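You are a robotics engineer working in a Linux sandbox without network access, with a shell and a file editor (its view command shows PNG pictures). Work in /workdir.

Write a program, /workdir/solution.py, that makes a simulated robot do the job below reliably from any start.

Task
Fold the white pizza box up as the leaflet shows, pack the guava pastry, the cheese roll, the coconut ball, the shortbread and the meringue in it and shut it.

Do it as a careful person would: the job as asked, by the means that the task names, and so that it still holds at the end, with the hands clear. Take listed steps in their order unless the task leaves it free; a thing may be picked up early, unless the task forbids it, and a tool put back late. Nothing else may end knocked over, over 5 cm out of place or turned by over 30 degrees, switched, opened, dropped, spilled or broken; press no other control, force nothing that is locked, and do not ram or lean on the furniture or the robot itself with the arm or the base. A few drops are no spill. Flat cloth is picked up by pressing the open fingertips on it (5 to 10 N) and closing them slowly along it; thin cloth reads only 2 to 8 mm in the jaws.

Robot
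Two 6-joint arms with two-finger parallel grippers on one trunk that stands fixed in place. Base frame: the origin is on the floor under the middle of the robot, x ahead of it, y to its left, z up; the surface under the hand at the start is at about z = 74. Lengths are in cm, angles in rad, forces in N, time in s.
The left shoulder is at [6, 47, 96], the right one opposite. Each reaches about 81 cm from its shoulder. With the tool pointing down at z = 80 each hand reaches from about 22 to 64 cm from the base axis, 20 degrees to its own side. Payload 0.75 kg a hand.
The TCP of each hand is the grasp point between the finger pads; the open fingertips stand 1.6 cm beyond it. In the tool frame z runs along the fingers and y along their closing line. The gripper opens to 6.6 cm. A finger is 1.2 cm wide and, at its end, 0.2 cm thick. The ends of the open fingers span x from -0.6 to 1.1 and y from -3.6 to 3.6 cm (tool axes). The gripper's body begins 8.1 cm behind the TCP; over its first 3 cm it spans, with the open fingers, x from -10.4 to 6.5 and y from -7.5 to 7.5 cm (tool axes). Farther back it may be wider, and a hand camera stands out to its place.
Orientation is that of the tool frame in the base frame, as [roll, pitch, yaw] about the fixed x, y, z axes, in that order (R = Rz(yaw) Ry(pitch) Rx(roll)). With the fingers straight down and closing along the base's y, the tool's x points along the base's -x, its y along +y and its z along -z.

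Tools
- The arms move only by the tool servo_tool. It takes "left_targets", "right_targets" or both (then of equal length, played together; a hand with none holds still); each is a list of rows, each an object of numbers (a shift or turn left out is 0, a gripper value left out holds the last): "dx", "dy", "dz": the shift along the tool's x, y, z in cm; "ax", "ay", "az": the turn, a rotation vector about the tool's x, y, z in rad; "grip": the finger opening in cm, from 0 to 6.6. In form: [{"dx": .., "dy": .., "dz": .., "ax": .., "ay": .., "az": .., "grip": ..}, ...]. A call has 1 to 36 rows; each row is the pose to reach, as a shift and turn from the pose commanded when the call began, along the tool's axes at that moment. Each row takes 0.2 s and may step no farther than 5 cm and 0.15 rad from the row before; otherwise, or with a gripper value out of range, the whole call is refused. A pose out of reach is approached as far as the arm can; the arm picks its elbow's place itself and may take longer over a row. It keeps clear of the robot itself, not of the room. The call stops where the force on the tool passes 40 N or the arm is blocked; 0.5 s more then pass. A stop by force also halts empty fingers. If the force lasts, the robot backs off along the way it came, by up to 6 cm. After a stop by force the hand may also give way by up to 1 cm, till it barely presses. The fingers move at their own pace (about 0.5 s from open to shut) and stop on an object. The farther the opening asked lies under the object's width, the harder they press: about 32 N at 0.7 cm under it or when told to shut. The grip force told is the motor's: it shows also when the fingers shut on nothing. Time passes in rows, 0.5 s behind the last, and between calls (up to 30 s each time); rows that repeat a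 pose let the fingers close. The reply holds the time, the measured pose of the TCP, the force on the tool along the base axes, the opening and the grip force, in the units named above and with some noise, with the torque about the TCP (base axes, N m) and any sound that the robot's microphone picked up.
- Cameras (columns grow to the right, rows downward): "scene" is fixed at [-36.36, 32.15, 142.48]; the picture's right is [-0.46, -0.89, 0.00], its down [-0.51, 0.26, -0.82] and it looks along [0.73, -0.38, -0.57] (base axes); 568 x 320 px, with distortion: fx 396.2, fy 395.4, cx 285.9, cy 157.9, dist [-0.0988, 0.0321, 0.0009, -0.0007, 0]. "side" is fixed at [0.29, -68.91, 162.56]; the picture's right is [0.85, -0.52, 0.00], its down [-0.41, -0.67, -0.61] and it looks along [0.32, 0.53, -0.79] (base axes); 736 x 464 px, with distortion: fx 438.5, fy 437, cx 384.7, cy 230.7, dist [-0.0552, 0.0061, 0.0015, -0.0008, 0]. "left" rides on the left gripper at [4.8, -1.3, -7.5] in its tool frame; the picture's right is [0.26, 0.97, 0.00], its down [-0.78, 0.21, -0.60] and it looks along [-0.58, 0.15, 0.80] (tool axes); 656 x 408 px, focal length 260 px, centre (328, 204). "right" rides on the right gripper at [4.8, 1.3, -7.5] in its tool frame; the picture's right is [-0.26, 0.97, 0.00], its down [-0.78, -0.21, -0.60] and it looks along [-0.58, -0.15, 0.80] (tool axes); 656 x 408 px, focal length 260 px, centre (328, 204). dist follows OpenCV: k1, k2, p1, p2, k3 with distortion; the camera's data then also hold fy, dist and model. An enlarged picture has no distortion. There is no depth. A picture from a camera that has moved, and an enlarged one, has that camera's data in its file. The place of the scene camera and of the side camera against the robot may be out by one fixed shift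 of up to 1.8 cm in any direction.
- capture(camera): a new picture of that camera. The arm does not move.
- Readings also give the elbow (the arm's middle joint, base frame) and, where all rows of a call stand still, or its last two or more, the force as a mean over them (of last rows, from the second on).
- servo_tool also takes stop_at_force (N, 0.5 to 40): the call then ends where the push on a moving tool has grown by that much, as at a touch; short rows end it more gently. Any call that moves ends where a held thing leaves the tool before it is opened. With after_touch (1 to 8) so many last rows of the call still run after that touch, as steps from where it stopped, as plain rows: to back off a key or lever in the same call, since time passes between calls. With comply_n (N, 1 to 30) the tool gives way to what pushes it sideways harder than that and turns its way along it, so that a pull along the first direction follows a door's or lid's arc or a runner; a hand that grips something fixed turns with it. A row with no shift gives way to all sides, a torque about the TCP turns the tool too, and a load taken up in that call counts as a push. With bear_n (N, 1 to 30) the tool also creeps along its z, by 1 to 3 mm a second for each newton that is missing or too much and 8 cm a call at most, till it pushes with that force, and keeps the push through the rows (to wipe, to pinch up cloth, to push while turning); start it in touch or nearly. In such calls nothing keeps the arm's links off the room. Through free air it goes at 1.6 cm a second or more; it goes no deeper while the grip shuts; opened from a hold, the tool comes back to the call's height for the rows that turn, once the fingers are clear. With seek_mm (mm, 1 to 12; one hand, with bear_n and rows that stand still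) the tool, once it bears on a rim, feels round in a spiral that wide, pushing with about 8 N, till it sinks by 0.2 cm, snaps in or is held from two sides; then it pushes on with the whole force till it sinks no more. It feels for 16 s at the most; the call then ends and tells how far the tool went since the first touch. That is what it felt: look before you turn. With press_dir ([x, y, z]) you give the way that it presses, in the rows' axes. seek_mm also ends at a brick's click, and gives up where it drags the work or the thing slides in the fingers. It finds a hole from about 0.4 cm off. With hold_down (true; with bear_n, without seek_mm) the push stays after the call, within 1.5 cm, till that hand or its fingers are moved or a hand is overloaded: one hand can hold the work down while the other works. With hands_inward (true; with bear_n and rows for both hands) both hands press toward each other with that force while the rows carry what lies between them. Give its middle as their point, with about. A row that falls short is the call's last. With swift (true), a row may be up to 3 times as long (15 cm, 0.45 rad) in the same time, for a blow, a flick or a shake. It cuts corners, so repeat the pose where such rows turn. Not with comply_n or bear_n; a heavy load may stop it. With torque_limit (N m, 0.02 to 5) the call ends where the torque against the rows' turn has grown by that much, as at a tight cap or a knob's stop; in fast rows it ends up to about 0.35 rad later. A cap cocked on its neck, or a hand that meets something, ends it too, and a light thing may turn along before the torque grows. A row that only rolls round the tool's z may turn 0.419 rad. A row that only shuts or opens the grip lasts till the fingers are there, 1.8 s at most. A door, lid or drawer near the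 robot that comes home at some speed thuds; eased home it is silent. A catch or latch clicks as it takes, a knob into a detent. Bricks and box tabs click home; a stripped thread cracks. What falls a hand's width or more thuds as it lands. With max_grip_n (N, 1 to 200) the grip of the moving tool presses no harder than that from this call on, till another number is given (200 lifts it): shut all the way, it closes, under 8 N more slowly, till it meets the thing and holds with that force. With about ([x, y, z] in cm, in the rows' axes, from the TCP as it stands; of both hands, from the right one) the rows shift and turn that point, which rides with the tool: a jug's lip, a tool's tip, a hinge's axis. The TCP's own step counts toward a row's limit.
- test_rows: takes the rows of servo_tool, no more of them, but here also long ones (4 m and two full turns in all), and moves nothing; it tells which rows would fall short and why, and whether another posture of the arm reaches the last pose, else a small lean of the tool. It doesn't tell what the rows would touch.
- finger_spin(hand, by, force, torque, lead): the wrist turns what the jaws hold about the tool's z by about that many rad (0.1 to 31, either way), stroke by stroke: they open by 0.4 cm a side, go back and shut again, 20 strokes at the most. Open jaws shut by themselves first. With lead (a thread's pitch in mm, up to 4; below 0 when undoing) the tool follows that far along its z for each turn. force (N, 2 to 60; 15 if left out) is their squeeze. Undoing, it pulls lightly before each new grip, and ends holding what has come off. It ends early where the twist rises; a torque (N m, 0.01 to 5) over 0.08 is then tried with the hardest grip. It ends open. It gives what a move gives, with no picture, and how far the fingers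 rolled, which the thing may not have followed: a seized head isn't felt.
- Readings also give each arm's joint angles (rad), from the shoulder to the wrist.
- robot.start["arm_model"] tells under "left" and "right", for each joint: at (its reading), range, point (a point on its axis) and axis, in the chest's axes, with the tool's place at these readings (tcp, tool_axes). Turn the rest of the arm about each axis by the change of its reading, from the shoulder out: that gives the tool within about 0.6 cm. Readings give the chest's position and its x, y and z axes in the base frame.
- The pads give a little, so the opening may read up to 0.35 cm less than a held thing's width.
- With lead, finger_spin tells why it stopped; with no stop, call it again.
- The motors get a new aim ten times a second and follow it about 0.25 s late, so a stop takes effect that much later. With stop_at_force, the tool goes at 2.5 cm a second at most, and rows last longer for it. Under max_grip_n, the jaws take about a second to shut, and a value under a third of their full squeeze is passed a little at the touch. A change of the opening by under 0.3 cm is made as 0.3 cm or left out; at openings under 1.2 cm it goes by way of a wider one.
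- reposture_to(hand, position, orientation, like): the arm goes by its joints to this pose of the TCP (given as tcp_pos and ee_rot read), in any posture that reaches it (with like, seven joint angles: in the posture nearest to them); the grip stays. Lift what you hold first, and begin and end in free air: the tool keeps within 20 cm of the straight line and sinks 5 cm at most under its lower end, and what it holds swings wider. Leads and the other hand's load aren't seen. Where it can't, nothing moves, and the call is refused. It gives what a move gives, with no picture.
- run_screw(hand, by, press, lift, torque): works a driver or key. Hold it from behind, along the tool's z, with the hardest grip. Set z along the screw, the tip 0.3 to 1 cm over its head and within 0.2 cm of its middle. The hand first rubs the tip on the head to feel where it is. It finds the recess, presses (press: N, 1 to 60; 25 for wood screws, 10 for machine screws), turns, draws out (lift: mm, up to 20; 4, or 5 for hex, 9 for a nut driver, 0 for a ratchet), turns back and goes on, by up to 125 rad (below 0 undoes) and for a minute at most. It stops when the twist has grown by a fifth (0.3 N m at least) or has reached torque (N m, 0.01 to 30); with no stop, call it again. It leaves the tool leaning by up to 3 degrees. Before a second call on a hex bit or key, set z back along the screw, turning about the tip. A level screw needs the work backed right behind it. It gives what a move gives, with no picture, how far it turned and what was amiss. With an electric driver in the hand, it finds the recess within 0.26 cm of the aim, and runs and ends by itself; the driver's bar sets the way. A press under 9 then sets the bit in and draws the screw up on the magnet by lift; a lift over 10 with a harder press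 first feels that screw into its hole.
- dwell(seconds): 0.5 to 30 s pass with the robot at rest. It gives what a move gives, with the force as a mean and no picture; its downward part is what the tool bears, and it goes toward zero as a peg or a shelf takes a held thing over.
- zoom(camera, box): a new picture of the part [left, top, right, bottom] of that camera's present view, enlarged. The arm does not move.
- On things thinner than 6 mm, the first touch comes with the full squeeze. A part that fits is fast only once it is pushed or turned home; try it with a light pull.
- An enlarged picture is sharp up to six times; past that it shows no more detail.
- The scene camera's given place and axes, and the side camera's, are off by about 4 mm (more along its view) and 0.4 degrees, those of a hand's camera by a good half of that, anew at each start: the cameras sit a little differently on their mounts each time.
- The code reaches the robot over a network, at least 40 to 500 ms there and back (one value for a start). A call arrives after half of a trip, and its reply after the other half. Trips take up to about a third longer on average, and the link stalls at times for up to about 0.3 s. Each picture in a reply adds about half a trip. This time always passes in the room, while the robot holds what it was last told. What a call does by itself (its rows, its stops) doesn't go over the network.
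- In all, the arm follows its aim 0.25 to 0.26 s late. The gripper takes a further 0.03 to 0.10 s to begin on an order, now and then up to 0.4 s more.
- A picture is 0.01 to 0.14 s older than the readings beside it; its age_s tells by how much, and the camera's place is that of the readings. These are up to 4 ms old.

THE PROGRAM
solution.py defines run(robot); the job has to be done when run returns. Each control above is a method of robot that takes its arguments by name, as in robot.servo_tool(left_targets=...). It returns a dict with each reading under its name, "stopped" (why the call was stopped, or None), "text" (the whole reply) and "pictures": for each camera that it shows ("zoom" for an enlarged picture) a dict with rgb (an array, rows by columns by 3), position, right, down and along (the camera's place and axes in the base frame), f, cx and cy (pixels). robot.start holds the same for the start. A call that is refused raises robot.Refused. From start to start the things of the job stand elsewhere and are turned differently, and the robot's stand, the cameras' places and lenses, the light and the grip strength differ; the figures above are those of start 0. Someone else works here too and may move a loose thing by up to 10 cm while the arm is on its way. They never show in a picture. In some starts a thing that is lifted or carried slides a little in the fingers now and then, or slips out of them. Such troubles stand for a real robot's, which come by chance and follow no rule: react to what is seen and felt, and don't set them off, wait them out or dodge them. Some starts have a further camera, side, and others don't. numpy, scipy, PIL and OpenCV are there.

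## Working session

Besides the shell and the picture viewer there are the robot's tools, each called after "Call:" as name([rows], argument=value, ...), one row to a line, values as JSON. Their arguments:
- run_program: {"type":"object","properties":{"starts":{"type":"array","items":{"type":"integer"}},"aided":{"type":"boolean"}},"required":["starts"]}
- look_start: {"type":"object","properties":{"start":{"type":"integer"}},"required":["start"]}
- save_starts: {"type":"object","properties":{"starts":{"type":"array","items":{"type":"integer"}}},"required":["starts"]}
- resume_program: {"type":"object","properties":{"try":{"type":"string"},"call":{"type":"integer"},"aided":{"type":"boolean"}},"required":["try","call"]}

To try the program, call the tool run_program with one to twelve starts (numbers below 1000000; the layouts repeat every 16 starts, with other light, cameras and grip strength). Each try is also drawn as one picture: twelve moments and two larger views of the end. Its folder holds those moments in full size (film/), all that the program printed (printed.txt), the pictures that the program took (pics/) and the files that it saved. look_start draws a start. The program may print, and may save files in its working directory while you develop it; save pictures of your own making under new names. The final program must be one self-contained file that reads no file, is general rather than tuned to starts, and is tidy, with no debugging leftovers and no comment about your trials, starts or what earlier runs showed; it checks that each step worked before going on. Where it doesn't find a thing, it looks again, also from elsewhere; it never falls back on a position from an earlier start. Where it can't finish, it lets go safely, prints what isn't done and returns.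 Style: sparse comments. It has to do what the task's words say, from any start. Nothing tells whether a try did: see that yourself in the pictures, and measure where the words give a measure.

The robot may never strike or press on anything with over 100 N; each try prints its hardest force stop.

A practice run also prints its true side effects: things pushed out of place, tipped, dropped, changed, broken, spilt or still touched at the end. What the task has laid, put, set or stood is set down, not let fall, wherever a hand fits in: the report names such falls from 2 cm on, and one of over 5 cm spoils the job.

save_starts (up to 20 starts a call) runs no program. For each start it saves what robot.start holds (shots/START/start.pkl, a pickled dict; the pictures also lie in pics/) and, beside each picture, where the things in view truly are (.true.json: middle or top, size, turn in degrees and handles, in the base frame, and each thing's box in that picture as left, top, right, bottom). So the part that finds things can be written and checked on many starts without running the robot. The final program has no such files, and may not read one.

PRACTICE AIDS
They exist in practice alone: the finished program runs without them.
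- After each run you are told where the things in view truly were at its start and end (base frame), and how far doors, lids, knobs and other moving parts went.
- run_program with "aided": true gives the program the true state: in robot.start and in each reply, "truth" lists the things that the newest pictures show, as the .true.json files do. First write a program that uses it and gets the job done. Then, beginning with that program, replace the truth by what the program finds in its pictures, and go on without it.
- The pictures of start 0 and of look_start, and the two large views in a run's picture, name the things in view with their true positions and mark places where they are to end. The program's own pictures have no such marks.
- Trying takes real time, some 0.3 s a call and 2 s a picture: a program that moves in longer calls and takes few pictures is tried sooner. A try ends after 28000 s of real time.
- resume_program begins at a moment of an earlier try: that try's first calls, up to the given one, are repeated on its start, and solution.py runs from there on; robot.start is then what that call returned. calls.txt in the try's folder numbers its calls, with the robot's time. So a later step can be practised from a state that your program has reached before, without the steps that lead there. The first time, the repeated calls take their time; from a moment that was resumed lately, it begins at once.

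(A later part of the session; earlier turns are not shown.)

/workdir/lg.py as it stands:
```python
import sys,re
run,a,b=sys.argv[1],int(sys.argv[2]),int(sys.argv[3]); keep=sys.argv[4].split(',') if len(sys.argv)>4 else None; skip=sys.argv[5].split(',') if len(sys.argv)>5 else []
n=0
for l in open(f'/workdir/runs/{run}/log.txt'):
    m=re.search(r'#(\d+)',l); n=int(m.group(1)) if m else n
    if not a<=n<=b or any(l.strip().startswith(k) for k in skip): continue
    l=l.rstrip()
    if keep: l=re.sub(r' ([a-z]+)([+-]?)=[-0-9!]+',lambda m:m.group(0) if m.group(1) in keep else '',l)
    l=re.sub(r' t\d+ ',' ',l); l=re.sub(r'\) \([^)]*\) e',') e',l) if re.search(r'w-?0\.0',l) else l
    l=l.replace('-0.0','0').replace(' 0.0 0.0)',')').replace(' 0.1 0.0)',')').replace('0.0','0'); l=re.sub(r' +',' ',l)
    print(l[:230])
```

```bash
cd /workdir; python3 rl.py 052_start48 052_start49 052_start52 052_start53 052_start63 | cut -c1-900
```

```text
052_start48 DO:0/0/0 #93[0/0/0] ti:0/40/15 up:0/15/0 #98[0/14/1] ti:0/60/13 up:0/28/0 #103[0/27/1] ti:0/104/7 up:0/54/0 #107[0/59/-4] sw:0/134/7 up:0/70/0 #111[0/76/-5] fl47:0/146/9 up:0/76/0 #119[0/70/8] ti:49/91/0 up:16/76/0 #127[14/66/14] ti:71/75/0 up:34/77/0 DO:34/77/0 
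  #209[24/76/-3] ra:49/85/0 po85:61/94/3 po120:58/102/8e105 po120:58/104/6 po120:58/102/8 po120:59/103/7 po120:58/103/7 po120:60/102/8 fr:27/77/0 sp:27/77/0 
  #265[28/73/5] ra:83/64/0 po85:93/72/2e120 po120:92/80/7e121 po120:90/91/7e108 po120:88/98/21 re:40/69/12 on:32/81/15 tu:32/73/14 sq:44/68/12w2.3 sq:49/65/11w2.0 fr:43/65/11 sp:43/65/11 
  #311[39/77/1] ra:91/55/11e110 po85:93/60/17e115 po120:91/71/22e117 po120:91/75/21e114 po120:88/98/40 re:88/97/30 on:88/97/33 tu:89/98/56 sq:89/96/63w2.6 sq:90/84/78w2.4 sq:90/78/103w1.4 sq:90/78/102w0.9 sq200:90/80/100w0.9CLICK fr:90/80/99 DONE
052_start49 DO:0/0/0 #94[0/0/0] ti:0/43/15 up:0/17/0 #99[0/16/2] ti:0/63/13 up:0/29/0 #103[0/29/2] sw:0/74/14 up:0/37/0 #107[0/38/-1] sw:0/134/7 up:0/68/0 #111[0/73/-4] fl47:0/148/9 up:0/76/0 #119[0/77/-1] ti:50/91/0 up:19/76/0 #127[18/77/-0] ti:69/74/0 up:32/75/0 DO:32/75/0 
  #169[32/60/4] ra:85/63/0e105 po85:95/67/0e121 po120:94/75/0e125 po120:93/79/0e126 po120:92/84/0e125 po120:92/85/0e124 po120:90/93/0e117 po120:90/93/0e114 fr:52/72/0 sp:51/71/0 
  #225[52/69/3] ra:89/59/0 po85:93/70/4e112 po120:90/92/6e107 po120:91/92/8 po120:88/98/37 re:84/87/30 on:84/87/30 tu:76/80/33 sq:77/78/38w2.9 sq:76/82/31w1.5 fr:54/77/20 sp:54/77/20 
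  #266[62/19/73] ra:83/58/20 po85:87/58/24 po120:85/84/44 re:85/86/35 on:85/87/36 tu:88/97/54 sq:89/97/61w2.6 sq:89/81/86w1.9 sq:90/72/108w0.9 sq200:90/76/105w0.9 ea:90/82/98CLICK fr:90/82/98 DONE
052_start52 DO:0/0/0 #98[0/0/0] ti:0/41/15 up:0/15/0 #103[0/14/1] ti:0/55/12 up:0/26/0 #108[0/26/-0] ti:0/96/11 up:0/47/0 #112[0/48/-0] sw:0/129/9 up:0/65/0 #116[0/66/-0] fl46:0/153/9 up:0/76/0 #124[0/77/-1] ti:48/92/0 up:17/76/0 #132[16/77/-0] ti:66/75/0 up:32/75/0 DO:32/75/0 
  #174[23/71/-3] ra:63/70/0 po85:70/89/3 po120:68/96/13 po120:70/96/12 po120:67/97/11 po120:69/97/10 po120:64/100/8 po120:66/98/10 fr:27/76/0 sp:27/76/0 
  #244[5/71/28] ra:52/85/0 po85:52/107/4 po120:55/103/8 po120:58/103/8 po120:56/104/8 po120:58/103/7 po120:58/102/8 po120:60/102/7 fr:16/76/0 sp:16/76/0 
  #302[16/54/25] ra:57/80/0 po85:39/104/0 po120:15/110/4 re:9/76/0 on:10/79/0 tu:12/76/0 sq:15/76/0w2.2 sq:9/83/0w0.2 fr:17/76/0 sp:17/76/0 
  #343[16/74/-1] ra:54/81/0 po85:62/98/3 po120:63/98/10e106 po120:63/100/8 po120:61/101/8 po120:62/100/9 po120:62/100/10 po120:63/99/10 fr:28/76/0 sp:28/76/0 TR:28/76/0 
  #405[22/78/-4] ra:74/66/0 po85:81/85/3e107 po120:82/91/18 po120:88/97/12 re:37/67/4 on:23/77/7 tu:15/76/7 sq:15/76/7w2.3 sq:11/81/7w1.4 sq:9/76/5w0.4 fr:22/76/5 sp:22/76/5 
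  #462[41/54/20] ra:78/62/5 po85:83/72/7e106 po120:81/90/19 po120:86/92/22 re:86/94/14 on:86/94/15 tu:88/98/53 sq:89/97/62w2.5 sq:90/80/100w0.9CLICK sq200:90/81/100w0.9 fr:90/81/98 DONE
052_start53 DO:0/0/0 #107[0/0/0] ti:0/42/14 up:0/17/0 #112[0/16/2] ti:0/60/12 up:0/29/0 #117[0/28/1] ti:0/100/11 up:0/50/0 #121[0/51/-1] sw:0/130/9 up:0/66/0 #125[0/72/-6] fl47:0/153/8 up:0/77/0 #133[0/78/0] ti:49/91/0 up:17/77/0 #141[15/73/6] ti:75/74/0 up:36/74/0 DO:36/74/0 
  #184[30/71/-5] ra:84/64/0 po85:93/74/2e118 po120:92/80/7e120 po120:89/92/6e112 po120:86/94/8e105 po120:88/94/8 po120:88/93/13 po120:88/97/28 re:89/83/83 on:89/82/84 tu:89/82/84 fr:88/82/81 sp:54/68/44 
  #252[49/64/52] ra:90/60/43 po85:90/60/43 po120:90/85/56 re:87/86/54 on:87/84/56 tu:87/81/63 fr:54/68/44 sp:54/68/44 
  #278[53/72/41] ra:91/62/43 po85:91/62/43 po120:91/63/70 re:87/85/53 on:87/85/53 tu:88/92/63 sq:89/90/71w2.5 sq:90/72/100w1.7 sq:90/71/109w0.9 sq200:90/74/106w0.9 ea:90/82/97CLICK fr:89/82/97 DONE
052_start63 DO:0/0/0 #83[0/0/0] ti:0/8/0 up:0/8/0 #88[0/9/-3] ti:0/47/14 up:0/20/0 #93[0/23/-2] ti:0/67/12 up:0/32/0 #97[0/36/-3] sw:0/137/7 up:0/70/0 #101[0/74/-4] fl47:0/150/9 up:0/76/0 #111[0/78/-1] ti:51/91/0 up:19/76/0 #119[17/79/-0] ti:77/68/0 up:38/69/0 DO:38/69/0 
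  #180[27/57/6] ra:76/66/0 po85:84/79/2e110 po120:82/90/20 po120:90/97/23 re:42/67/8 on:38/65/8 tu:20/65/8 sq:24/76/8w2.3 sq:18/75/8w0.4 fr:29/75/8 sp:29/75/8 
  #221[28/64/20] ra:86/60/8e107 po85:94/62/11e121 po120:93/69/16e123 po120:92/74/15e121 po120:86/83/51 re:86/84/47 on:87/88/44 tu:89/98/55 sq:89/97/62w2.6 sq:90/70/102w1.5 sq:90/71/110w0.8 sq200:90/74/107w0.9 ea:90/82/98CLICK fr:90/82/98 DONE
```

```bash
cd /workdir; python3 rl.py 052_start50 052_start51 052_start55 052_start57 052_start60 052_start61 052_start62 | cut -c1-900
```

```text
052_start50 DO:0/0/0 #116[0/0/0] ti:0/39/15 up:0/16/0 #121[0/15/2] ti:0/57/12 up:0/26/0 #126[0/27/0] ti:0/104/10 up:0/54/0 #130[0/59/-5] sw:0/136/9 up:0/69/0 #134[0/75/-5] fl47:0/147/9 up:0/75/0 #142[0/78/-1] ti:36/110/0 up:10/76/0 #150[10/77/-1] ti:61/76/0 up:22/76/0 #158[21/78/-2] ti:99/57/0e131 up:48/60/0 DO:48/60/0 
  #199[44/63/-5] ra:87/58/0 po85:93/71/5e114 po120:88/96/18 re:87/96/20 on:88/98/22 tu:89/98/54 sq:89/97/62w2.5 sq:90/69/105w1.4 sq:90/74/106w0.8 sq200:90/76/104w0.9 ea:90/81/98CLICK fr:90/81/98 DONE
052_start51 DO:0/0/0 #95[0/0/0] ti:0/42/15 up:0/17/0 #100[0/16/2] ti:0/57/13 up:0/25/0 #105[0/26/-0] ti:0/94/12 up:0/46/0 #109[0/49/-2] sw:0/135/8 up:0/69/0 #113[0/74/-5] fl47:0/150/9 up:0/75/0 #121[0/72/4] ti:49/92/0 up:18/75/0 #129[18/67/10] ti:68/74/0 up:32/74/0 DO:32/74/0 
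  #171[27/65/-0] ra:81/66/0 po85:89/77/2e116 po120:83/89/24 re:81/93/13 on:83/81/42 tu:89/98/55 sq:89/97/63w2.5 sq:90/71/109w0.8 sq200:90/74/107w0.9 ea:90/81/98CLICK fr:90/81/98 DONE
052_start55 DO:0/0/0 #89[0/0/0] ti:0/42/15 up:0/15/0 #94[0/14/1] ti:0/60/12 up:0/28/0 #99[0/27/1] ti:0/100/10 up:0/49/0 #103[0/56/-7] sw:0/139/4 up:0/74/0 #111[0/76/-1] ti:49/91/0 up:18/75/0 #119[16/77/-0] ti:66/74/0 up:31/75/0 #127[30/72/6] ti:65/71/0 up:32/70/0 #135[32/63/9] ti:67/69/0 up:34/69/0 DO:34/69/0 
  #177[24/62/6] ra:72/66/0 po85:82/84/3e110 po120:82/84/33 re:82/88/24 on:82/88/25 tu:88/98/54 sq:89/97/61w2.5 sq:90/86/75w2.3 sq:90/74/106w0.9 sq200:90/78/102w0.9 ea:90/82/98CLICK fr:90/82/98 DONE
052_start57 DO:0/0/0 #119[0/0/0] ti:0/44/15 up:0/18/0 #124[0/17/2] ti:0/66/12 up:0/24/0 #129[0/25/-1] ti:0/75/11 up:0/28/0 #134[0/27/0] ti:0/99/11 up:0/50/0 #138[0/52/-1] sw:0/130/9 up:0/67/0 #142[0/72/-5] fl47:0/153/9 up:0/77/0 #150[0/72/6] ti:50/91/0 up:16/77/0 #158[14/68/12] ti:74/74/0 up:36/75/0 DO:36/75/0 
  #201[1/103/105] ra:50/90/0 po85:50/108/4 po120:54/105/8e119 po120:56/104/8e119 po120:57/103/8e120 po120:58/104/7e121 po120:60/102/8e125 po120:62/102/7e114 fr:33/77/0 sp:33/77/0 
  #253[35/70/7] ra:87/62/0 po85:92/75/2e113 po120:88/98/20 re:88/98/16 on:88/98/30 tu:89/98/54 sq:89/97/62w2.5 sq:91/70/104w1.5 sq:90/74/106w0.9 sq200:90/77/104w0.9 ea:90/82/97CLICK fr:89/82/97 DONE
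052_start60 DO:0/0/0 #88[0/0/0] ti:0/43/15 up:0/18/0 #93[0/21/-3] ti:0/64/13 up:0/27/0 #98[0/28/1] ti:0/100/10 up:0/51/0 #102[0/53/-1] sw:0/132/7 up:0/69/0 #106[0/73/-4] fl47:0/152/9 up:0/77/0 #114[0/72/6] ti:50/91/0 up:18/78/0 #122[15/74/7] ti:68/75/0 up:32/76/0 DO:32/76/0 
  #164[26/66/4] ra:82/65/0 po85:90/75/0e115 po120:86/92/29 re:88/96/41 on:87/89/49 tu:86/82/56 fr:43/76/29 sp:43/76/29 
  #196[44/82/20] ra:89/56/26 po85:92/56/28e107 po120:90/94/37 re:85/85/38 on:87/90/43 tu:89/97/57 sq:89/93/67w2.6 sq:90/69/104w1.4 sq:90/72/109w0.8 sq200:90/74/106w0.9 ea:89/82/97CLICK fr:89/82/97 DONE
052_start61 DO:0/0/0 #109[0/0/0] ti:0/41/15 up:0/17/0 #114[0/16/1] ti:0/62/13 up:0/29/0 #118[0/29/1] sw:0/133/7 up:0/68/0 #122[0/72/-4] fl47:0/152/9 up:0/77/0 #130[0/78/-1] ti:49/93/0 up:17/77/0 #138[13/75/6] ti:75/73/0 up:37/73/0 DO:37/73/0 dr:28/73/0 
  #179[31/66/5] ra:73/64/0 po85:80/84/3 po120:77/92/15 po120:77/91/18 po120:77/89/21 po120:81/79/41 re:82/83/33 on:83/78/47 tu:88/98/53 sq:89/97/62w2.5 sq:89/75/95w1.6 sq:90/72/108w1.0 ea:90/82/98CLICK fr:90/82/98 DONE
052_start62 DO:0/0/0 #90[0/0/0] ti:0/41/15 up:0/16/0 #95[0/15/1] ti:0/59/13 up:0/27/0 #100[0/27/1] ti:0/96/11 up:0/48/0 #104[0/50/-2] sw:0/135/9 up:0/69/0 #108[0/74/-5] fl47:0/148/9 up:0/75/0 #116[0/77/-1] ti:49/92/0 up:17/75/0 #124[15/77/-1] ti:65/75/0 up:31/75/0 DO:31/75/0 
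  #166[32/70/-8] ra:85/58/0 po85:91/78/3e112 po120:88/98/25 re:88/96/51 on:88/91/57 tu:88/90/57 fr:48/75/30 sp:48/75/30 
  #202[46/75/27] ra:91/55/28 po85:91/55/29 po120:91/90/46 re:87/90/37 on:87/90/40 tu:89/98/59 sq:89/90/72w2.5 sq:90/78/102w0.8 sq200:90/80/101w0.8CLICK fr:90/80/99 DONE
```

```bash
cd /workdir; for r in "48 196 212" "48 258 268" "52 160 177" "52 236 246" "57 190 203" "49 160 172"; do set -- $r; echo "== $1"; python3 lg.py 052_start$1 $2 $3 front,top,inner,fear,side | cut -c1-200; done
```

```text
== 48
 ok l #197 n389 s0.91 u7 at(35.3 -21.4 -3.6) off(-0.5 -0.7 -0.6) inner=-3!1
learn #197 l (-1.7 13.3 12.7) (-8.2 13.0 11.5) e(0.1 0.1 0.2) F(-2 1 2) w6.60/0 box(35.8 -20.7 -3.0) fear-=64 top=76 front=23 fear+=63 side-=80 side+=80
 ok l #199 n320 s0.92 u1 at(35.3 -21.4 -3.5) off(-0.5 -0.7 -0.5) inner=-3!1
learn #199 l (-3.3 9.4 13.6) (-6.4 14.6 10.8) e(0.1 0 0.2) F(1 0 2) w6.60/0 box(35.8 -20.7 -3.0) fear-=64 top=76 front=23 side-=80 fear+=63 side+=80
 ok l #201 n331 s0.86 u2 at(35.3 -21.3 -3.4) off(-0.5 -0.6 -0.4) inner=-3!1
learn #201 l (-1.8 9.4 13.0) (-8.1 8.8 11.1) e(0.1 0.1 0.1) F(1 -1 2) w6.60/0 box(35.8 -20.7 -3.0) fear-=64 top=76 front=23 side-=80 fear+=63 side+=80
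 ok r #204 n136 s0.73 u2 at(35.3 -21.4 -3.4) off(-0.5 -0.7 -0.4) top=76 inner=-4!1
 ok r #206 n141 s0.75 u3 at(35.3 -21.1 -3.3) off(-0.5 -0.4 -0.3) inner=-3!1 fear+=63
raised #209 r (3.6 11.1 3.8) (3.6 7.8 0.3) e(-0.4 0.1 -0.2) F(0 8 18) w4.80/0 box(35.7 -22.6 -3.0) front=49 top=85 fear+=74 side+=72 fear-=74 side-=72
poke 85 #211 l (-5.4 5.2 6.5) e(0.1 -0.2 0.7) F(-4 8 8) w00/18 box(35.7 -22.6 -3.0) front=61 top=94 inner=3 fear+=97 fear-=98 side-=78 side+=79
== 48
carried box #260 r (7.8 -3.0 7.5) (14.4 -3.0 7.5) e(-0.1 0 -0.3) F(-0 -1 -4) w6.57/0 box(35.6 -21.1 -2.0) side+=80 fear+=66 front=27 top=76
 ok r #261 n131 s0.72 u1 at(35.2 -21.4 -2.7) off(-0.4 -0.3 -0.7) inner=5!2 side+=81
 ok r #263 n143 s0.84 u1 at(35.1 -21.4 -2.8) off(-0.5 -0.3 -0.8) inner=5!2
raised #265 r (3.9 11.1 3.9) (4.0 7.7 0.3) e(0 0.1 -0.2) F(1 6 20) w4.95/0 box(35.6 -21.1 -2.0) front=83 top=64 fear+=101 side+=72 fear-=101 side-=71
poke 85 #267 l (-5.5 5.3 6.1) e(0 -0.2 0.2) F(-5 10 9) w00/18 box(35.6 -21.1 -2.0) front=93 top=72 fear+=118 inner=2 fear-=120 side-=81 side+=82
== 52
 ok l #160 n272 s0.87 u2 at(35.4 -21.1 -2.9) off(-0.8 -0.9 -0.9) front=24!19 top=71!75
learn #160 l (-6.5 9.5 12.0) (-1.3 6.9 15.0) e(0.2 0.1 -0.5) F(4 -7 -0) w6.61/0 box(36.2 -20.2 -2.0) fear-=66 top=75 front=19 side-=83 fear+=62 side+=82
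 ok l #162 n371 s0.85 u2 at(35.4 -21.0 -2.9) off(-0.8 -0.8 -0.9) front=23!19 top=72!75
learn #162 l (-2.0 13.2 12.6) (-8.5 13.0 11.4) e(-0.2) F(-0 -1 2) w6.61/0 box(36.2 -20.2 -2.0) fear-=66 top=75 front=19 fear+=62 side-=83 side+=82
 ok l #164 n304 s0.91 u2 at(35.4 -21.0 -2.9) off(-0.8 -0.8 -0.9) front=23!19 top=72!75
learn #164 l (-3.4 9.5 13.5) (-6.5 14.7 10.7) e(0 0.1 0.1) F(1 -1 2) w6.61/0 box(36.2 -20.2 -2.0) fear-=66 top=75 front=19 side-=83 fear+=62 side+=82
 ok l #166 n300 s0.87 u3 at(35.4 -21.0 -2.8) off(-0.8 -0.8 -0.8) front=23!19 top=72!75
learn #166 l (-1.8 9.3 12.9) (-8.1 8.8 11.0) e(0.1 0 -0.1) F(1 -0 3) w6.61/0 box(36.2 -20.2 -2.0) fear-=66 top=75 front=19 side-=83 fear+=62 side+=82
 ok r #169 n139 s0.82 u2 at(35.4 -21.0 -2.8) off(-0.8 -0.8 -0.8) front=23!19 top=71!75
 ok r #171 n141 s0.83 u0 at(35.2 -21.1 -2.6) off(-1.0 -0.9 -0.6) front=23!19 top=71!75
raised #174 r (3.9 11.2 4.0) (3.9 7.8 0.3) e(-0.1 0.1 -0.1) F(0 5 18) w5.00/0 box(36.1 -21.6 -2.0) front=63 top=70 fear+=79 side+=71 fear-=80 side-=73
poke 85 #176 l (-5.6 5.2 6.5) e(-0.1 -0.2 0.6) F(-4 10 7) w00/26 box(36.1 -21.6 -2.0) front=70 top=89 fear+=99 inner=3 fear-=97 side-=81 side+=80
== 52
 ok r #236 n104 s0.71 u0 at(35.5 -21.3 -3.8) off(-0.7 0.6 -0.8) front=4!27 top=70!76 inner=19!1 side+=82 fear+=91!68 side-=84!80
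 NO r #238 n95 s0.45 u0 at(35.4 -21.2 -3.7) off(-0.8 0.7 -0.7) front=4!27 top=68!76 inner=56!1 side+=80 fear+=84!68 side-=84!80 fear-=72!66
 NO r #238 n100 s0.63 u2 at(35.3 -22.8 -3.6) off(-0.9 -0.9 -0.6) front=4!27 top=72!76 inner=32!1 fear+=90!68 side-=84!80 fear-=72!66
 NO r #238 n49 s0.20 u3 at(34.1 -24.1 -23.2) off(-2.1 -2.2 -20.2) front=4!27 top=70!76 inner=19!1 fear+=91!68 side-=84!80 fear-=72!66
 ok r #240 n345 s0.97 u0 at(35.3 -22.7 -3.7) off(-0.9 -0.8 -0.7) top=70!76 inner=28!1 side+=80 side-=80 fear-=71!66
 ok r #242 n122 s0.76 u0 at(35.3 -22.7 -3.6) off(-0.9 -0.8 -0.6) front=5!27 top=71!76 inner=28!1 fear+=91!68 fear-=71!66
raised #244 r (3.8 11.7 3.7) (3.8 8.5 0.3) e(-0.2 0.3 -0.1) F(2 8 19) w4.61/8 box(36.0 -23.1 -3.0) front=52 top=85 fear+=76 side+=73 fear-=76 side-=73
== 57
 ok l #191 n333 s0.82 u3 at(35.2 -21.0 -2.7) off(0.4 -0.3 0.3) front=64!25 top=41!75 inner=105!0
learn #191 l (-3.5 9.6 13.4) (-6.5 14.7 10.5) e(0.2 0.1 0.2) F(1 -2 2) w6.59/0 box(34.8 -20.7 -3.0) fear-=66 top=75 front=25 side-=80 fear+=66 side+=81
 ok l #193 n286 s0.76 u1 at(35.2 -21.0 -2.7) off(0.4 -0.3 0.3) front=64!25 top=41!75 inner=105!0
learn #193 l (-1.8 9.4 12.8) (-8.1 8.8 11.0) e(0 0.1 -0.1) F(1 0 4) w6.59/0 box(34.8 -20.7 -3.0) fear-=66 top=75 front=25 side-=80 fear+=66 side+=81
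 ok r #196 n135 s0.87 u1 at(35.2 -20.9 -2.7) off(0.4 -0.2 0.3) front=3!25 top=102!75 inner=105!0
 ok r #198 n130 s0.77 u1 at(35.2 -21.0 -2.3) off(0.4 -0.3 0.7) front=1!25 top=103!75 inner=105!0
raised #201 r (3.7 11.9 3.8) (3.7 8.8 0.4) e(-0.3 0.6 0) F(2 7 21) w4.61/3 box(34.7 -21.7 -3.0) front=50 top=90 fear+=76 side+=74 fear-=76 side-=74
poke 85 #203 l (-5.2 5.8 5.9) e(0.3 0.3 0.2) F(-7 19 11) w00/25 box(34.9 -22.0 -1.0) inner=4 front=50 fear+=96 top=108 fear-=99 side-=88 side+=89
== 49
 ok l #160 n301 s0.82 u2 at(35.7 -21.5 -3.1) off(-0.1 -0.3 -0.1) front=31!22 top=58!75 inner=11!0 fear+=68!63 fear-=75!64
learn #160 l (-3.3 9.6 13.7) (-6.4 14.7 10.9) e(0.1 0.1 0.3) F(-0 -2 3) w6.60/0 box(35.8 -21.2 -3.0) fear-=64 top=75 front=22 fear+=63 side-=80 side+=81
 ok l #162 n269 s0.75 u2 at(35.7 -21.5 -3.0) off(-0.1 -0.3 0) front=31!22 top=60!75 inner=9!0 fear+=68!63 fear-=74!64
learn #162 l (-1.7 9.3 12.9) (-8.0 8.7 11.0) e(0.1 0 0) F(1 -0 3) w6.60/0 box(35.8 -21.2 -3.0) fear-=64 top=75 front=22 side-=80 fear+=63 side+=81
 ok r #165 n134 s0.82 u1 at(35.7 -21.5 -3.0) off(-0.1 -0.3 0) front=31!22 top=60!75 inner=4!0 fear+=60 fear-=74!64
 ok r #167 n148 s0.75 u0 at(35.7 -21.2 -3.1) off(-0.1 0 -0.1) front=32!22 top=60!75 inner=4!0 fear+=62 fear-=75!64
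raised #169 r (4.1 10.7 4.0) (4.1 7.3 0.3) e(0.1 -0.1 -0.2) F(1 6 19) w5.06/0 box(35.8 -21.3 -3.0) fear+=105 front=85 top=63 side+=71 fear-=105 side-=71
poke 85 #171 l (-5.7 5.6 6.2) e(-0.2 0.1 0.3) F(-5 13 10) w00/16 box(35.8 -21.3 -3.0) fear+=121 front=95 top=67 fear-=121 side-=78 side+=78
```

```bash
cd /workdir; sed -n 1,130p dev/dbg.py | grep -n "_state" -A22 | head -60; cat exp/relook.py
```

```text
78:_state=state
79-def state(g,tag='',side='right'):
80:    _state(g,tag,side); save(g)
81-def save(g):
82-    if not hasattr(g,'cams'): g.cams={c:View(p) for c,p in g.robot.start['pictures'].items() if c in CAM}
83-    for v in g.cams.values(): v.rgb=None
84-    d={k:v for k,v in g.__dict__.items() if k not in('robot','seen','trace','reply')}
85-    pickle.dump((g.robot.n,d),open(f'ck_{g.robot.n}.pkl','wb'))
86-_restore=restore
87-def restore(robot,run,name,cls=None):
88-    g=_restore(robot,run,name,cls); g.reply=robot.start; return g
89-def corner(L,th):
90-    t=np.radians(th); return np.array([L*np.cos(t)+0.14*np.sin(t),0.14+L*np.sin(t)-0.14*np.cos(t)])
91-def stuck(L,d,th0,phi0,th):
92-    I=np.array([-d,0.28]); p=np.radians(phi0); s=(corner(L,th0)-I)@[-np.sin(p),np.cos(p)]
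93-    v=corner(L,th)-I; phi=np.arctan2(v[1],v[0])-np.arcsin(s/np.linalg.norm(v))
94-    return np.degrees(phi),np.sqrt(v@v-s*s)-0.094*max(s,0)
95-SPOT={'side+':((11.15,0),(1,0),4.8),'side-':((-11.15,0),(-1,0),4.8),'wing+':((10.65,-25),(1,0),4.05),'wing-':((-10.65,-25),(-1,0),4.05),'flap':((0,-32.78),(0,-1),4.12),'inner':((0,15.14),(0,1),4.58)}
96-def restore(robot,run,name,cls=None):
97-    g=_restore(robot,run,name,cls); g.reply=robot.start
98-    for a in g.arms.values():
99-        if not hasattr(a,'push'): a.push=np.zeros(6); a.led=np.zeros(6)
100-    return g
101-DATA=[]
102-def rec(g,side='right'):
--
107:def _state(g,tag='',side='right'):
108-    tr=g.reply.get('truth',[]); b=tbox(tr); B=g.box(); a=g.arms[side]; T=inv(B)@a.pose()
109-    extra=[l[:110] for l in g.reply['text'].split('\n') if l and not l.startswith(('left_','right_','clock','chest','right joints','left joints','stops so far'))]
110-    f=lambda v,n=1:'('+' '.join(f'{x:.{n}f}' for x in v)+')'
111-    log(f'{tag:9s} #{getattr(g.robot,"n",0)} t{g.reply["clock"]:.0f} {side[0]}',f(apply(T,[0.,a.opening/2,0])),f(apply(T,[0.,-a.opening/2,0])),'e'+f(B[:3,:3].T@g.error(side)[:3]),'F'+f(B[:3,:3].T@a.force,0),f'w{a.opening:.2f}/{g.reply[side+"_grip_force"]:.0f}',
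112-        'box'+f([*b[0][:2],np.degrees(b[0][2]),b[1]-74.1,b[2]]) if b else '',' '.join(f'{k}={v:.0f}' for k,v in tfolds(tr).items() if abs(v)>2),*extra)
113-class Timeout(BaseException): pass
114-class Counted:
115-    def __init__(s,robot,n=0,limit=3600): s._r=robot; s.n=n; s.start=robot.start; s.Refused=robot.Refused; s.until=time.time()+limit
116-    def __getattr__(s,k):
117-        f=getattr(s._r,k)
118-        def call(**kw):
119-            if time.time()>s.until: raise Timeout()
120-            s.n+=1
121-            return f(**kw)
122-        return call
123-
124-def shrink(x,P=None):
125-    k=np.r_[0:30,42:59] if len(x)==59 else np.arange(len(x))
126-    return x[k],None if P is None else P[np.ix_(k,k)]
127-def restore(robot,run,name,cls=None):
128-    import glob
129-    n,d=pickle.load(open(glob.glob(f'/workdir/runs/{run}*/ck_{name}.pkl')[0],'rb'))
import sys; sys.path[:0]=['/workdir/dev']
import dbg,util,time,pickle,glob,re
from tracing import *
from job import *
dbg.LOG=sys.stdout
class R:
    def __init__(s,st): s.start=st; s.n=0
CK={}
def load(run,n,cls=Job):
    L=pickle.load(open(f'/workdir/runs/{run}/look_{n}.pkl','rb'))
    g=cls.__new__(cls); g.__dict__.update(pickle.load(open(sorted(glob.glob(f'/workdir/runs/{run}/ck_*.pkl'))[0],'rb'))[1]); g.robot=R(None); g.robot.n=n; L['x'],L['P']=shrink(L['x'],L['P']); L['guesses']=[shrink(*k) for k in L['guesses']]; g.store(L['x'],L['P']); a=g.arms[L['side']]; a.q=L['q']; a.opening=L['w']; g.reply={'truth':L['truth']}
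    g.fixed=set(L['fixed']); g.load=L['load']
    K=L['K']; v=View(dict(rgb=cv2.imdecode(L['rgb'],1),f=K[0,0],cx=K[0,2]+.5,cy=K[1,2]+.5,right=[1,0,0],down=[0,1,0],along=[0,0,1],position=[0,0,0]))
    return g,g.label(L['side'],v),L
def tile(ims,c=2,k=1.1):
    ims=[cv2.resize(i,(int(656*k),int(408*k)),interpolation=cv2.INTER_AREA) for i in ims]
    while len(ims)%c: ims.append(ims[0]*0)
    cv2.imwrite('/workdir/v.png',np.vstack([np.hstack(ims[i:i+c]) for i in range(0,len(ims),c)])[...,::-1])
if __name__=='__main__':
    import os; os.chdir('/tmp'); ims=[]
    for a in sys.argv[1:]:
        run,n=a.split('@'); g,v,L=load(run if '_' in run else '051_start'+run,int(n),traced(Job)); t=time.time()
        g.best_fit(L['side'],v,L['guesses']); print(round(time.time()-t,1),g.seen[1]['missing'])
        ims+=[v.rgb,draw(v,g.seen[1]['pose'],g.seen[1]['folds'],2)]
    tile(ims)
def load2(run,n,cls=Job):
    """the look n, from the state at the checkpoint before it"""
    g,v,L=load(run,n,cls)
    k=max(int(re.search(r'ck_(\d+)',f)[1]) for f in glob.glob(f'/workdir/runs/{run}/ck_*.pkl') if int(re.search(r'ck_(\d+)',f)[1])<n)
    d=pickle.load(open(f'/workdir/runs/{run}/ck_{k}.pkl','rb'))[1]; g.store(d['x'],d['P'])
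    for key in ('packed','loose'): setattr(g,key,d[key])
    return g,g.label(L['side'],v),L
def painted(v,f,i=-1):
    c=Canvas(v).add(f['poses'][i],f['folds']); lab=c.label; b=np.zeros(lab.shape,bool); b[:-1,:-1]=(lab[:-1,:-1]!=lab[1:,:-1])|(lab[:-1,:-1]!=lab[:-1,1:])
    im=v.rgb.copy(); lack=v.evidence.lack; im.reshape(-1,3)[v.evidence.spots]=(255,255,0); im[b&(v.evidence.shown>0.3)]=(0,255,0); im[b&(lack>0.5)]=(255,0,0); return im
```

```bash
cd /workdir; for r in "53 226 240" "53 256 266" "60 168 184" "62 170 186" "49 243 256"; do set -- $r; echo "== $1"; python3 lg.py 052_start$1 $2 $3 front,top,inner dither| cut -c1-180; done
```

```text
== 53
 NO r #226 n23 s08 u0 at(34.9 -20.5 -3.0) off(0 -2.8 3.0) front=88 top=97!83 inner=25!83
on face #227 r (6.4 11.1 4.6) (6.5 6.0 4.5) e(-0.6 0.6 1.4) F(-3 3 6) w5.15/33 box(35.8 -18.1 -5.0 10.1 60) inner=84 front=89 top=82
turned #229 r (6.7 11.2 3.3) (6.8 6.0 3.2) e(-0.2 0.5 2.7) F(-12 -6 8) w5.15/32 box(36.6 -18.0 -4.0 9.3 61.0) inner=84 front=89 top=82
free #231 r (6.3 12.0 5.3) (6.4 5.4 5.6) e(0) F(3 4 -1) w6.60/0 box(35.3 -17.6 -7.0 11.2 67.0) inner=81 top=82 front=88 stopped in row 9 (right hand): the force on the tool passed 
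 NO r #236 n84 s0.14 u0 at(34.4 -20.4 -3.3) off(4.7 -0.2 2.7) front=91 top=85 inner=95!77
 NO r #236 n52 s0.14 u3 at(32.5 -19.9 -1.3) off(2.8 0.3 4.7) front=88 top=85 inner=96!77
 NO r #236 n17 s0.12 u1 at(14.5 13.9 6.3) off(-15.2 34.1 12.3) front=55!89 top=73!86 inner=46!77
 NO r #238 n81 s0.16 u0 at(34.0 -20.4 -2.9) off(-14.5 -3.7 -127.9) front=91 top=86 inner=97!78
 NO r #238 n122 s0.14 u4 at(31.4 -20.2 -4.8) off(-17.1 -3.5 -129.8) front=93!89 top=86 inner=96!78
 NO r #238 n218 s0.15 u4 at(16.5 13.4 2.5) off(-32.0 30.1 -122.5) front=54!89 top=70!85 inner=20!78
 NO r #238 n73 s0.16 u1 at(34.1 -20.4 -3.0) off(-14.4 -3.7 -128.0) front=91 top=86 inner=97!78
 NO r #238 n121 s0.15 u4 at(31.4 -20 -4.7) off(-17.1 -3.3 -129.7) front=95!89 top=86 inner=96!78
 NO r #238 n219 s0.16 u4 at(16.6 13.2 2.4) off(-31.9 29.9 -122.6) front=56!89 top=74!85 inner=23!78
 NO r #240 n104 s0.28 u4 at(33.2 -33.2 -0.8) off(9.2 1.5 1.2) front=95!89 top=85 inner=95!78
== 53
poke 120 #261 l (-5.9 6.0 3.0) e(-0.4 0.4 -1.1) F(-3 7 5) w00/24 box(35.0 -20.6 -4.0) inner=56 front=90 top=85
regrasp #263 r (6.9 11.6 7.5) (6.9 5.0 7.5) e(-0.1 -0.1 -0.3) F(-1 1 -4) w6.60/0 box(34.9 -19.9 -8.0 0.2 1.0) inner=54 top=86 front=87
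 ok r #264 n108 s0.67 u4 at(35.0 -20.2 -7.8) off(0.1 -0.3 0.2) front=85 top=58!86 inner=81!54
on face #265 r (7.1 11.2 4.6) (7.2 8.0 4.5) e(0.1 1.4 2.1) F(-1 1 22) w3.15/1 box(35.0 -19.5 -8.0 2.3 13.0) top=84 inner=56 front=87
== 60
poke 120 #173 l (-6.0 5.0 3.8) e(-0.5 -0.5 0) F(-3 4 8) w00/20 box(35.7 -21.2 -2.0) inner=29 front=86 top=92
regrasp #175 r (6.1 11.8 5.8) (6.2 5.2 6.0) e(-0.9 0.1 -1.9) F(-0 2 -15) w6.53/0 box(37.4 -21.2 10 11.0 60) inner=41 top=96 front=88
 NO r #176 n3 s0.11 u0 at(35.1 -20.9 -1.6) off(-2.3 0.3 -11.6) front=87 top=96 inner=9!41
on face #177 r (7.3 10.4 3.8) (7.2 5.3 3.8) e(0.2 -0.2 0.7) F(2 1 10) w5.10/30 box(39.4 -21.5 11.0 9.3 55.0) inner=49 front=87 top=89
turned #179 r (7.5 10.6 1.7) (7.5 5.5 1.6) e(0.5 -0.1 1.1) F(3 2 1) w5.10/29 box(40.6 -21.5 11.0 7.6 51.0) inner=56 front=86 top=82
free #181 r (7.4 12.5 10.9) (7.4 5.9 10.9) e(0.4 -0.3 0.6) F(1 1 -4) w6.58/0 box(41.6 -24.8 12.0) inner=29 top=76 front=43
== 62
poke 120 #175 l (-5.8 4.9 3.8) e(-0.3 -0.6 0.1) F(0 -1 8) w00/24 box(34.5 -21.5 -4.0) inner=25 front=88 top=98
regrasp #177 r (6.2 11.8 5.5) (6.1 5.2 5.6) e(-0.8 0 -2.2) F(-0 4 -17) w6.56/0 box(36.3 -20.9 5.0 11.0 61.0) inner=51 top=96 front=88
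 NO r #178 n8 s0.17 u0 at(35.8 -21.1 -3.8) off(-0.5 -0.2 -8.8) front=86 top=55!96 inner=50
on face #179 r (7.1 10.9 3.6) (7.0 5.7 3.5) e(0.1 0.3 0.4) F(1 4 6) w5.21/32 box(38.1 -21.0 7.0 9.1 56.0) inner=57 front=88 top=91
turned #181 r (7.4 11.1 2.0) (7.4 5.9 1.9) e(0.4 0.4 1.3) F(-4 -3 0) w5.18/32 box(39.2 -21.0 7.0 7.9 54.0) inner=57 front=88 top=90
free #183 r (7.2 12.5 11.0) (7.2 6.0 11.0) e(0.2 -0.2 0.7) F(-0 -0 -4) w6.59/0 box(40.2 -25.1 11.0 0.8 4.0) inner=30 top=75 front=48
== 49
poke 120 #246 l (-6.5 5.3 3.4) e(-1.0 -0.2 -0.4) F(-0 -4 6) w00/18 box(35.8 -21.1 -3.0) inner=37 front=88 top=98
regrasp #248 r (7.0 11.7 7.7) (7.1 5.1 7.7) e(0 -0.1 -0.1) F(0 -0 -4) w6.60/0 box(37.7 -20 -9.0) top=87 inner=30 front=84
 NO r #249 n33 s0.34 u2 at(36.3 -20.3 -4.2) off(-1.4 -0.3 4.8) front=85 top=96!87 inner=9!30
on face #250 r (7.0 10.6 4.9) (7.0 7.0 4.8) e(0 0.8 1.7) F(-3 -1 27) w3.59/0 box(37.7 -20 -9.0 0.2 1.0) top=87 inner=30 front=84
turned #252 r (7.4 11.9 4.9) (7.4 8.6 4.7) e(0) F(-2 -2 5) w3.23/2 box(37.6 -19.1 -11.0) top=80 inner=33 front=76 stopped in row 9 (right hand): the force on the tool passed its li
squeeze #253 r (7.4 12.0 5.0) (7.4 9.2 4.6) e(0) F(-3 -4 3) w2.86/0 box(37.7 -18.7 -11.0) top=78 inner=38 front=77 stopped in row 10 (right hand): the force on the tool passed its 
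squeeze #254 r (7.5 12.2 5.2) (7.5 10 4.7) e(0) F(-2 -2 3) w2.29/0 box(37.9 -18.3 -11.0) inner=36 top=79 front=77 stopped in row 10 (right hand): the force on the tool passed its l
squeeze #255 r (7.8 12.0 5.0) (7.8 10.6 4.8) e(0.8 2.5 4.3) F(-12 -9 32) w1.47/7 box(38.1 -18.0 -11.0 0.4 2.0) inner=31 top=82 front=76
```

```bash
cd /workdir; for r in "48 283 292" "52 421 430" "63 190 200" "50 202 212" "57 256 264"; do set -- $r; echo "== $1"; python3 lg.py 052_start$1 $2 $3 front,top,inner dither| cut -c1-180; done
```

```text
== 48
poke 120 #286 l (-6.3 4.8 3.8) e(-0.8 -0.7 0) F(-3 2 9) w00/18 box(35.7 -21.4 -2.0) inner=21 front=88 top=98
regrasp #288 r (7.0 11.5 7.5) (7.0 4.9 7.5) e(0 -0.3 -0.3) F(-0 -1 -4) w6.54/0 box(42.0 -27.5 16.0) inner=12 top=69 front=40
 NO r #289 n7 s08 u0 at(35.2 -21.8 -3.7) off(-6.8 5.7 -19.7) front=90!40 top=96!69 inner=24!12
on face #290 r (6.9 9.8 2.6) (6.8 6.1 2.6) e(-0.1 -0.1 -0.5) F(1 2 2) w3.72/0 box(42.0 -26.4 16.0) inner=15 top=81 front=32
turned #292 r (7.3 10 1.1) (7.3 6.9 1.1) e(0.3 0.3 0.5) F(-1 -1 0) w3.09/2 box(42.1 -25.9 13.0) top=73 front=32 inner=14
== 52
poke 120 #424 l (-6.3 4.6 4.1) e(-0.8 -0.9 0.4) F(-1 2 9) w00/26 box(36.0 -20.9 -2.0) front=88 inner=12 top=97
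regrasp #426 r (7.0 11.6 7.4) (6.9 5.0 7.5) e(-0.1 -0.1 -0.3) F(-0 -1 -3) w6.61/0 box(42.3 -27.7 15.0) inner=4 top=67 front=37
 NO r #427 n17 s09 u1 at(35.7 -21.5 -3.1) off(-6.6 6.2 -18.1) front=91!37 top=97!67 inner=40!4
on face #428 r (6.9 9.8 2.5) (6.9 6.0 2.5) e(-0.1 -0.1 -0.6) F(1 2 1) w3.71/0 box(42.4 -27.1 15.0) inner=7 top=77 front=23
turned #430 r (7.4 10.3 1.0) (7.4 7.0 1.0) e(0.4 0.4 0.4) F(-2 -3 -2) w3.31/0 box(42.8 -26.6 14.0) top=76 inner=7 front=15
== 63
poke 120 #195 l (-6.4 5.0 3.7) e(-0.9 -0.5 -0.1) F(-4 4 10) w00/26 box(36.3 -23.1 -7.0 1.2 7.0) inner=23 front=90 top=97
regrasp #197 r (6.7 11.5 7.0) (6.8 4.9 7.1) e(-0.3 -0.3 -0.8) F(0 -1 -3) w6.58/0 box(41.9 -30.4 11.0 0.2 1.0) inner=8 top=67 front=42
 NO r #198 n2 s09 u0 at(36.1 -22.4 -5.9) off(-5.8 8.0 -16.9) front=89!42 top=96!67 inner=9
on face #199 r (6.8 10.4 3.4) (6.8 6.6 3.4) e(-0.2 0.5 0.3) F(-1 1 3) w3.77/0 box(42.1 -29.4 11.0 0.2 1.0) inner=8 top=65 front=38
== 50
poke 120 #208 l (-6.0 4.9 3.8) e(-0.5 -0.6 0.1) F(-3 4 9) w00/26 box(35.3 -21.5 -5.0) inner=18 front=88 top=96
regrasp #210 r (7.2 11.4 7.3) (7.2 4.8 7.3) e(0.2 -0.3 -0.5) F(-0 -1 -5) w6.58/0 box(35.4 -21.3 -6.0) inner=20 top=96 front=87
 ok r #211 n87 s0.70 u2 at(35.6 -20.7 -6.0) off(0.2 0.6 0) front=91!87 top=59!96 inner=54!20
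on face #212 r (7.0 10.4 3.3) (7.0 5.6 3.3) e(0 -0.2 -0.4) F(2 0 4) w4.73/0 box(35.4 -21.2 -6.0) top=98 inner=22 front=88
== 57
poke 120 #262 l (-6.1 5.2 3.6) e(-0.6 -0.3 -0.1) F(-4 8 7) w00/25 box(35.3 -22.6 -1.0) inner=20 front=88 top=98
regrasp #264 r (6.9 11.7 7.4) (6.9 5.1 7.5) e(-0.1 0 -0.3) F(-0 -0 -4) w6.58/0 box(35.2 -23.0 -2.0) inner=16 top=98 front=88
```

```bash
cd /workdir; cat mont.py; ls runs/052_start60 | head -30; ls runs/052_start60/pics | sed -n 50,75p; sed -n 170,182p runs/052_start60/calls.txt | cut -c1-200
```

```text
import cv2,glob,sys,numpy as np
run,a,b=sys.argv[1],int(sys.argv[2]),int(sys.argv[3]); k=float(sys.argv[4]) if len(sys.argv)>4 else .55
fs=sorted(glob.glob(f'/workdir/runs/{run}/pics/*.png'),key=lambda f:int(f.split('/')[-1].split('_')[0]))[a:b or None]
ims=[cv2.resize(cv2.imread(f),(int(656*k),int(408*k)),interpolation=cv2.INTER_AREA) for f in fs]
for im,f in zip(ims,fs): cv2.putText(im,f.split('/')[-1],(3,14),0,.5,(0,0,255),1)
c=int(1460/(656*k))
while len(ims)%c: ims.append(ims[0]*0)
cv2.imwrite('/workdir/v.png',np.vstack([np.hstack(ims[i:i+c]) for i in range(0,len(ims),c)])); print(len(fs))
calls.txt
ck_10.pkl
ck_102.pkl
ck_103.pkl
ck_106.pkl
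ck_107.pkl
ck_113.pkl
ck_114.pkl
ck_115.pkl
ck_12.pkl
ck_121.pkl
ck_122.pkl
ck_123.pkl
ck_127.pkl
ck_132.pkl
ck_138.pkl
ck_147.pkl
ck_149.pkl
ck_15.pkl
ck_151.pkl
ck_153.pkl
ck_155.pkl
ck_157.pkl
ck_16.pkl
ck_164.pkl
ck_166.pkl
ck_17.pkl
ck_172.pkl
ck_173.pkl
ck_175.pkl
090_right.png
095_right.json
095_right.png
097_right.json
097_right.png
102_right.json
102_right.png
104_right.json
104_right.png
109_right.json
109_right.png
111_right.json
111_right.png
117_right.json
117_right.png
123_right.json
123_right.png
129_right.json
129_right.png
134_right.json
134_right.png
139_right.json
139_right.png
141_right.json
141_right.png
148_right.json
170 466.9 s servo_tool
171 469.2 s servo_tool
172 471.4 s servo_tool
173 473.2 s servo_tool
174 474.4 s servo_tool
175 481.1 s servo_tool
176 481.4 s capture
177 484.1 s servo_tool
178 486.2 s servo_tool
179 488.9 s servo_tool
180 490.5 s servo_tool
181 493.1 s servo_tool
182 497.0 s servo_tool
```

```bash
cd /workdir; ls runs/052_start60/pics | grep -E "17[0-9]|18[0-9]" | grep png; ls runs/052_start60/film; python3 - <<'E'
import cv2,numpy as np,glob
fs=[glob.glob(f'/workdir/runs/052_start{a}/pics/{b}_right.png') for a,b in ((60,175),(62,177),(48,288),(50,210))]
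print(fs)
fs=[glob.glob(f'/workdir/runs/052_start{a}/pics/{b}_right.png')+glob.glob(f'/workdir/runs/052_start{a}/pics/{b+1}_right.png') for a,b in ((60,175),(62,177),(48,288),(50,210))]
ims=[cv2.imread(f[0]) for f in fs]
cv2.imwrite('v.png',np.vstack([np.hstack(ims[:2]),np.hstack(ims[2:])]))
E
```

```text
173_right.png
176_right.png
178_right.png
182_left.png
184_left.png
186_left.png
188_left.png
00_0s.png
01_41s.png
02_87s.png
03_135s.png
04_211s.png
05_308s.png
06_484s.png
07_681s.png
08_897s.png
09_1049s.png
10_1227s.png
11_1412s.png
[[], ['/workdir/runs/052_start62/pics/177_right.png'], [], ['/workdir/runs/052_start50/pics/210_right.png']]Traceback (most recent call last):
  File "<stdin>", line 5, in <module>
IndexError: list index out of range
```

View /workdir/v.png

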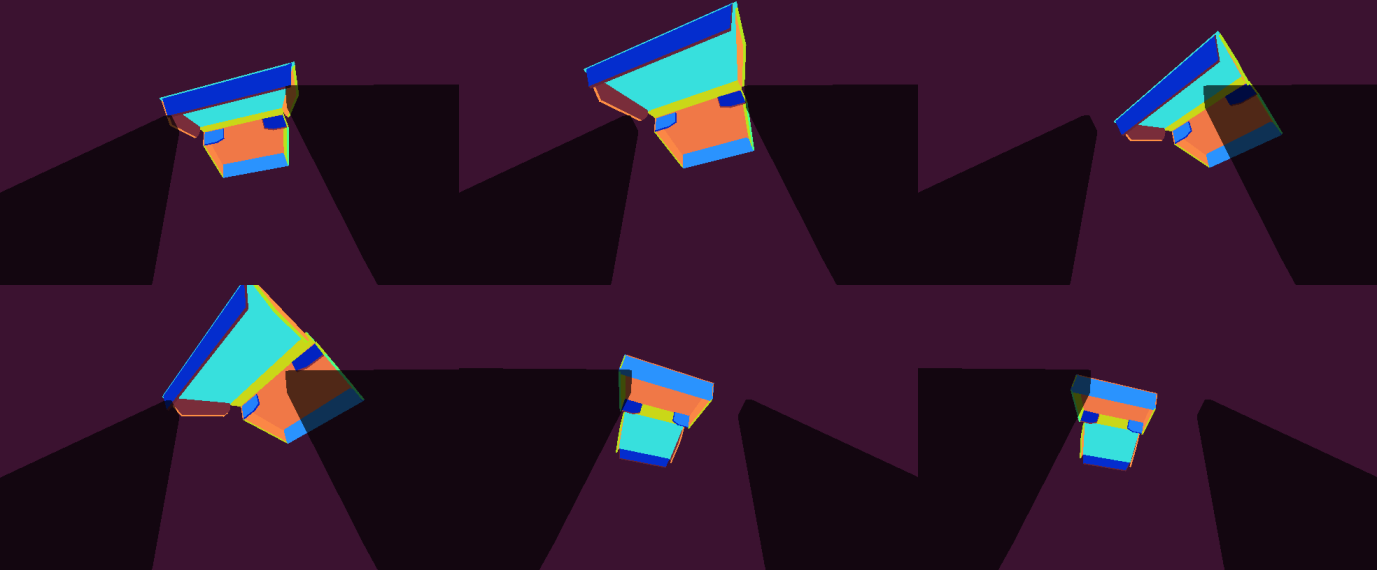

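```bash
cd /workdir; python3 - <<'E'
import cv2,numpy as np,glob
fs=[f'/workdir/runs/052_start{a}/pics/{b}_right.png' for a,b in ((60,173),(62,177),(50,210))]
ims=[cv2.imread(f) for f in fs]+[cv2.resize(cv2.imread('/workdir/runs/052_start60/film/06_484s.png'),(656,408))]
cv2.imwrite('v.png',np.vstack([np.hstack(ims[:2]),np.hstack(ims[2:])]))
E
```

```text
(no output)
```

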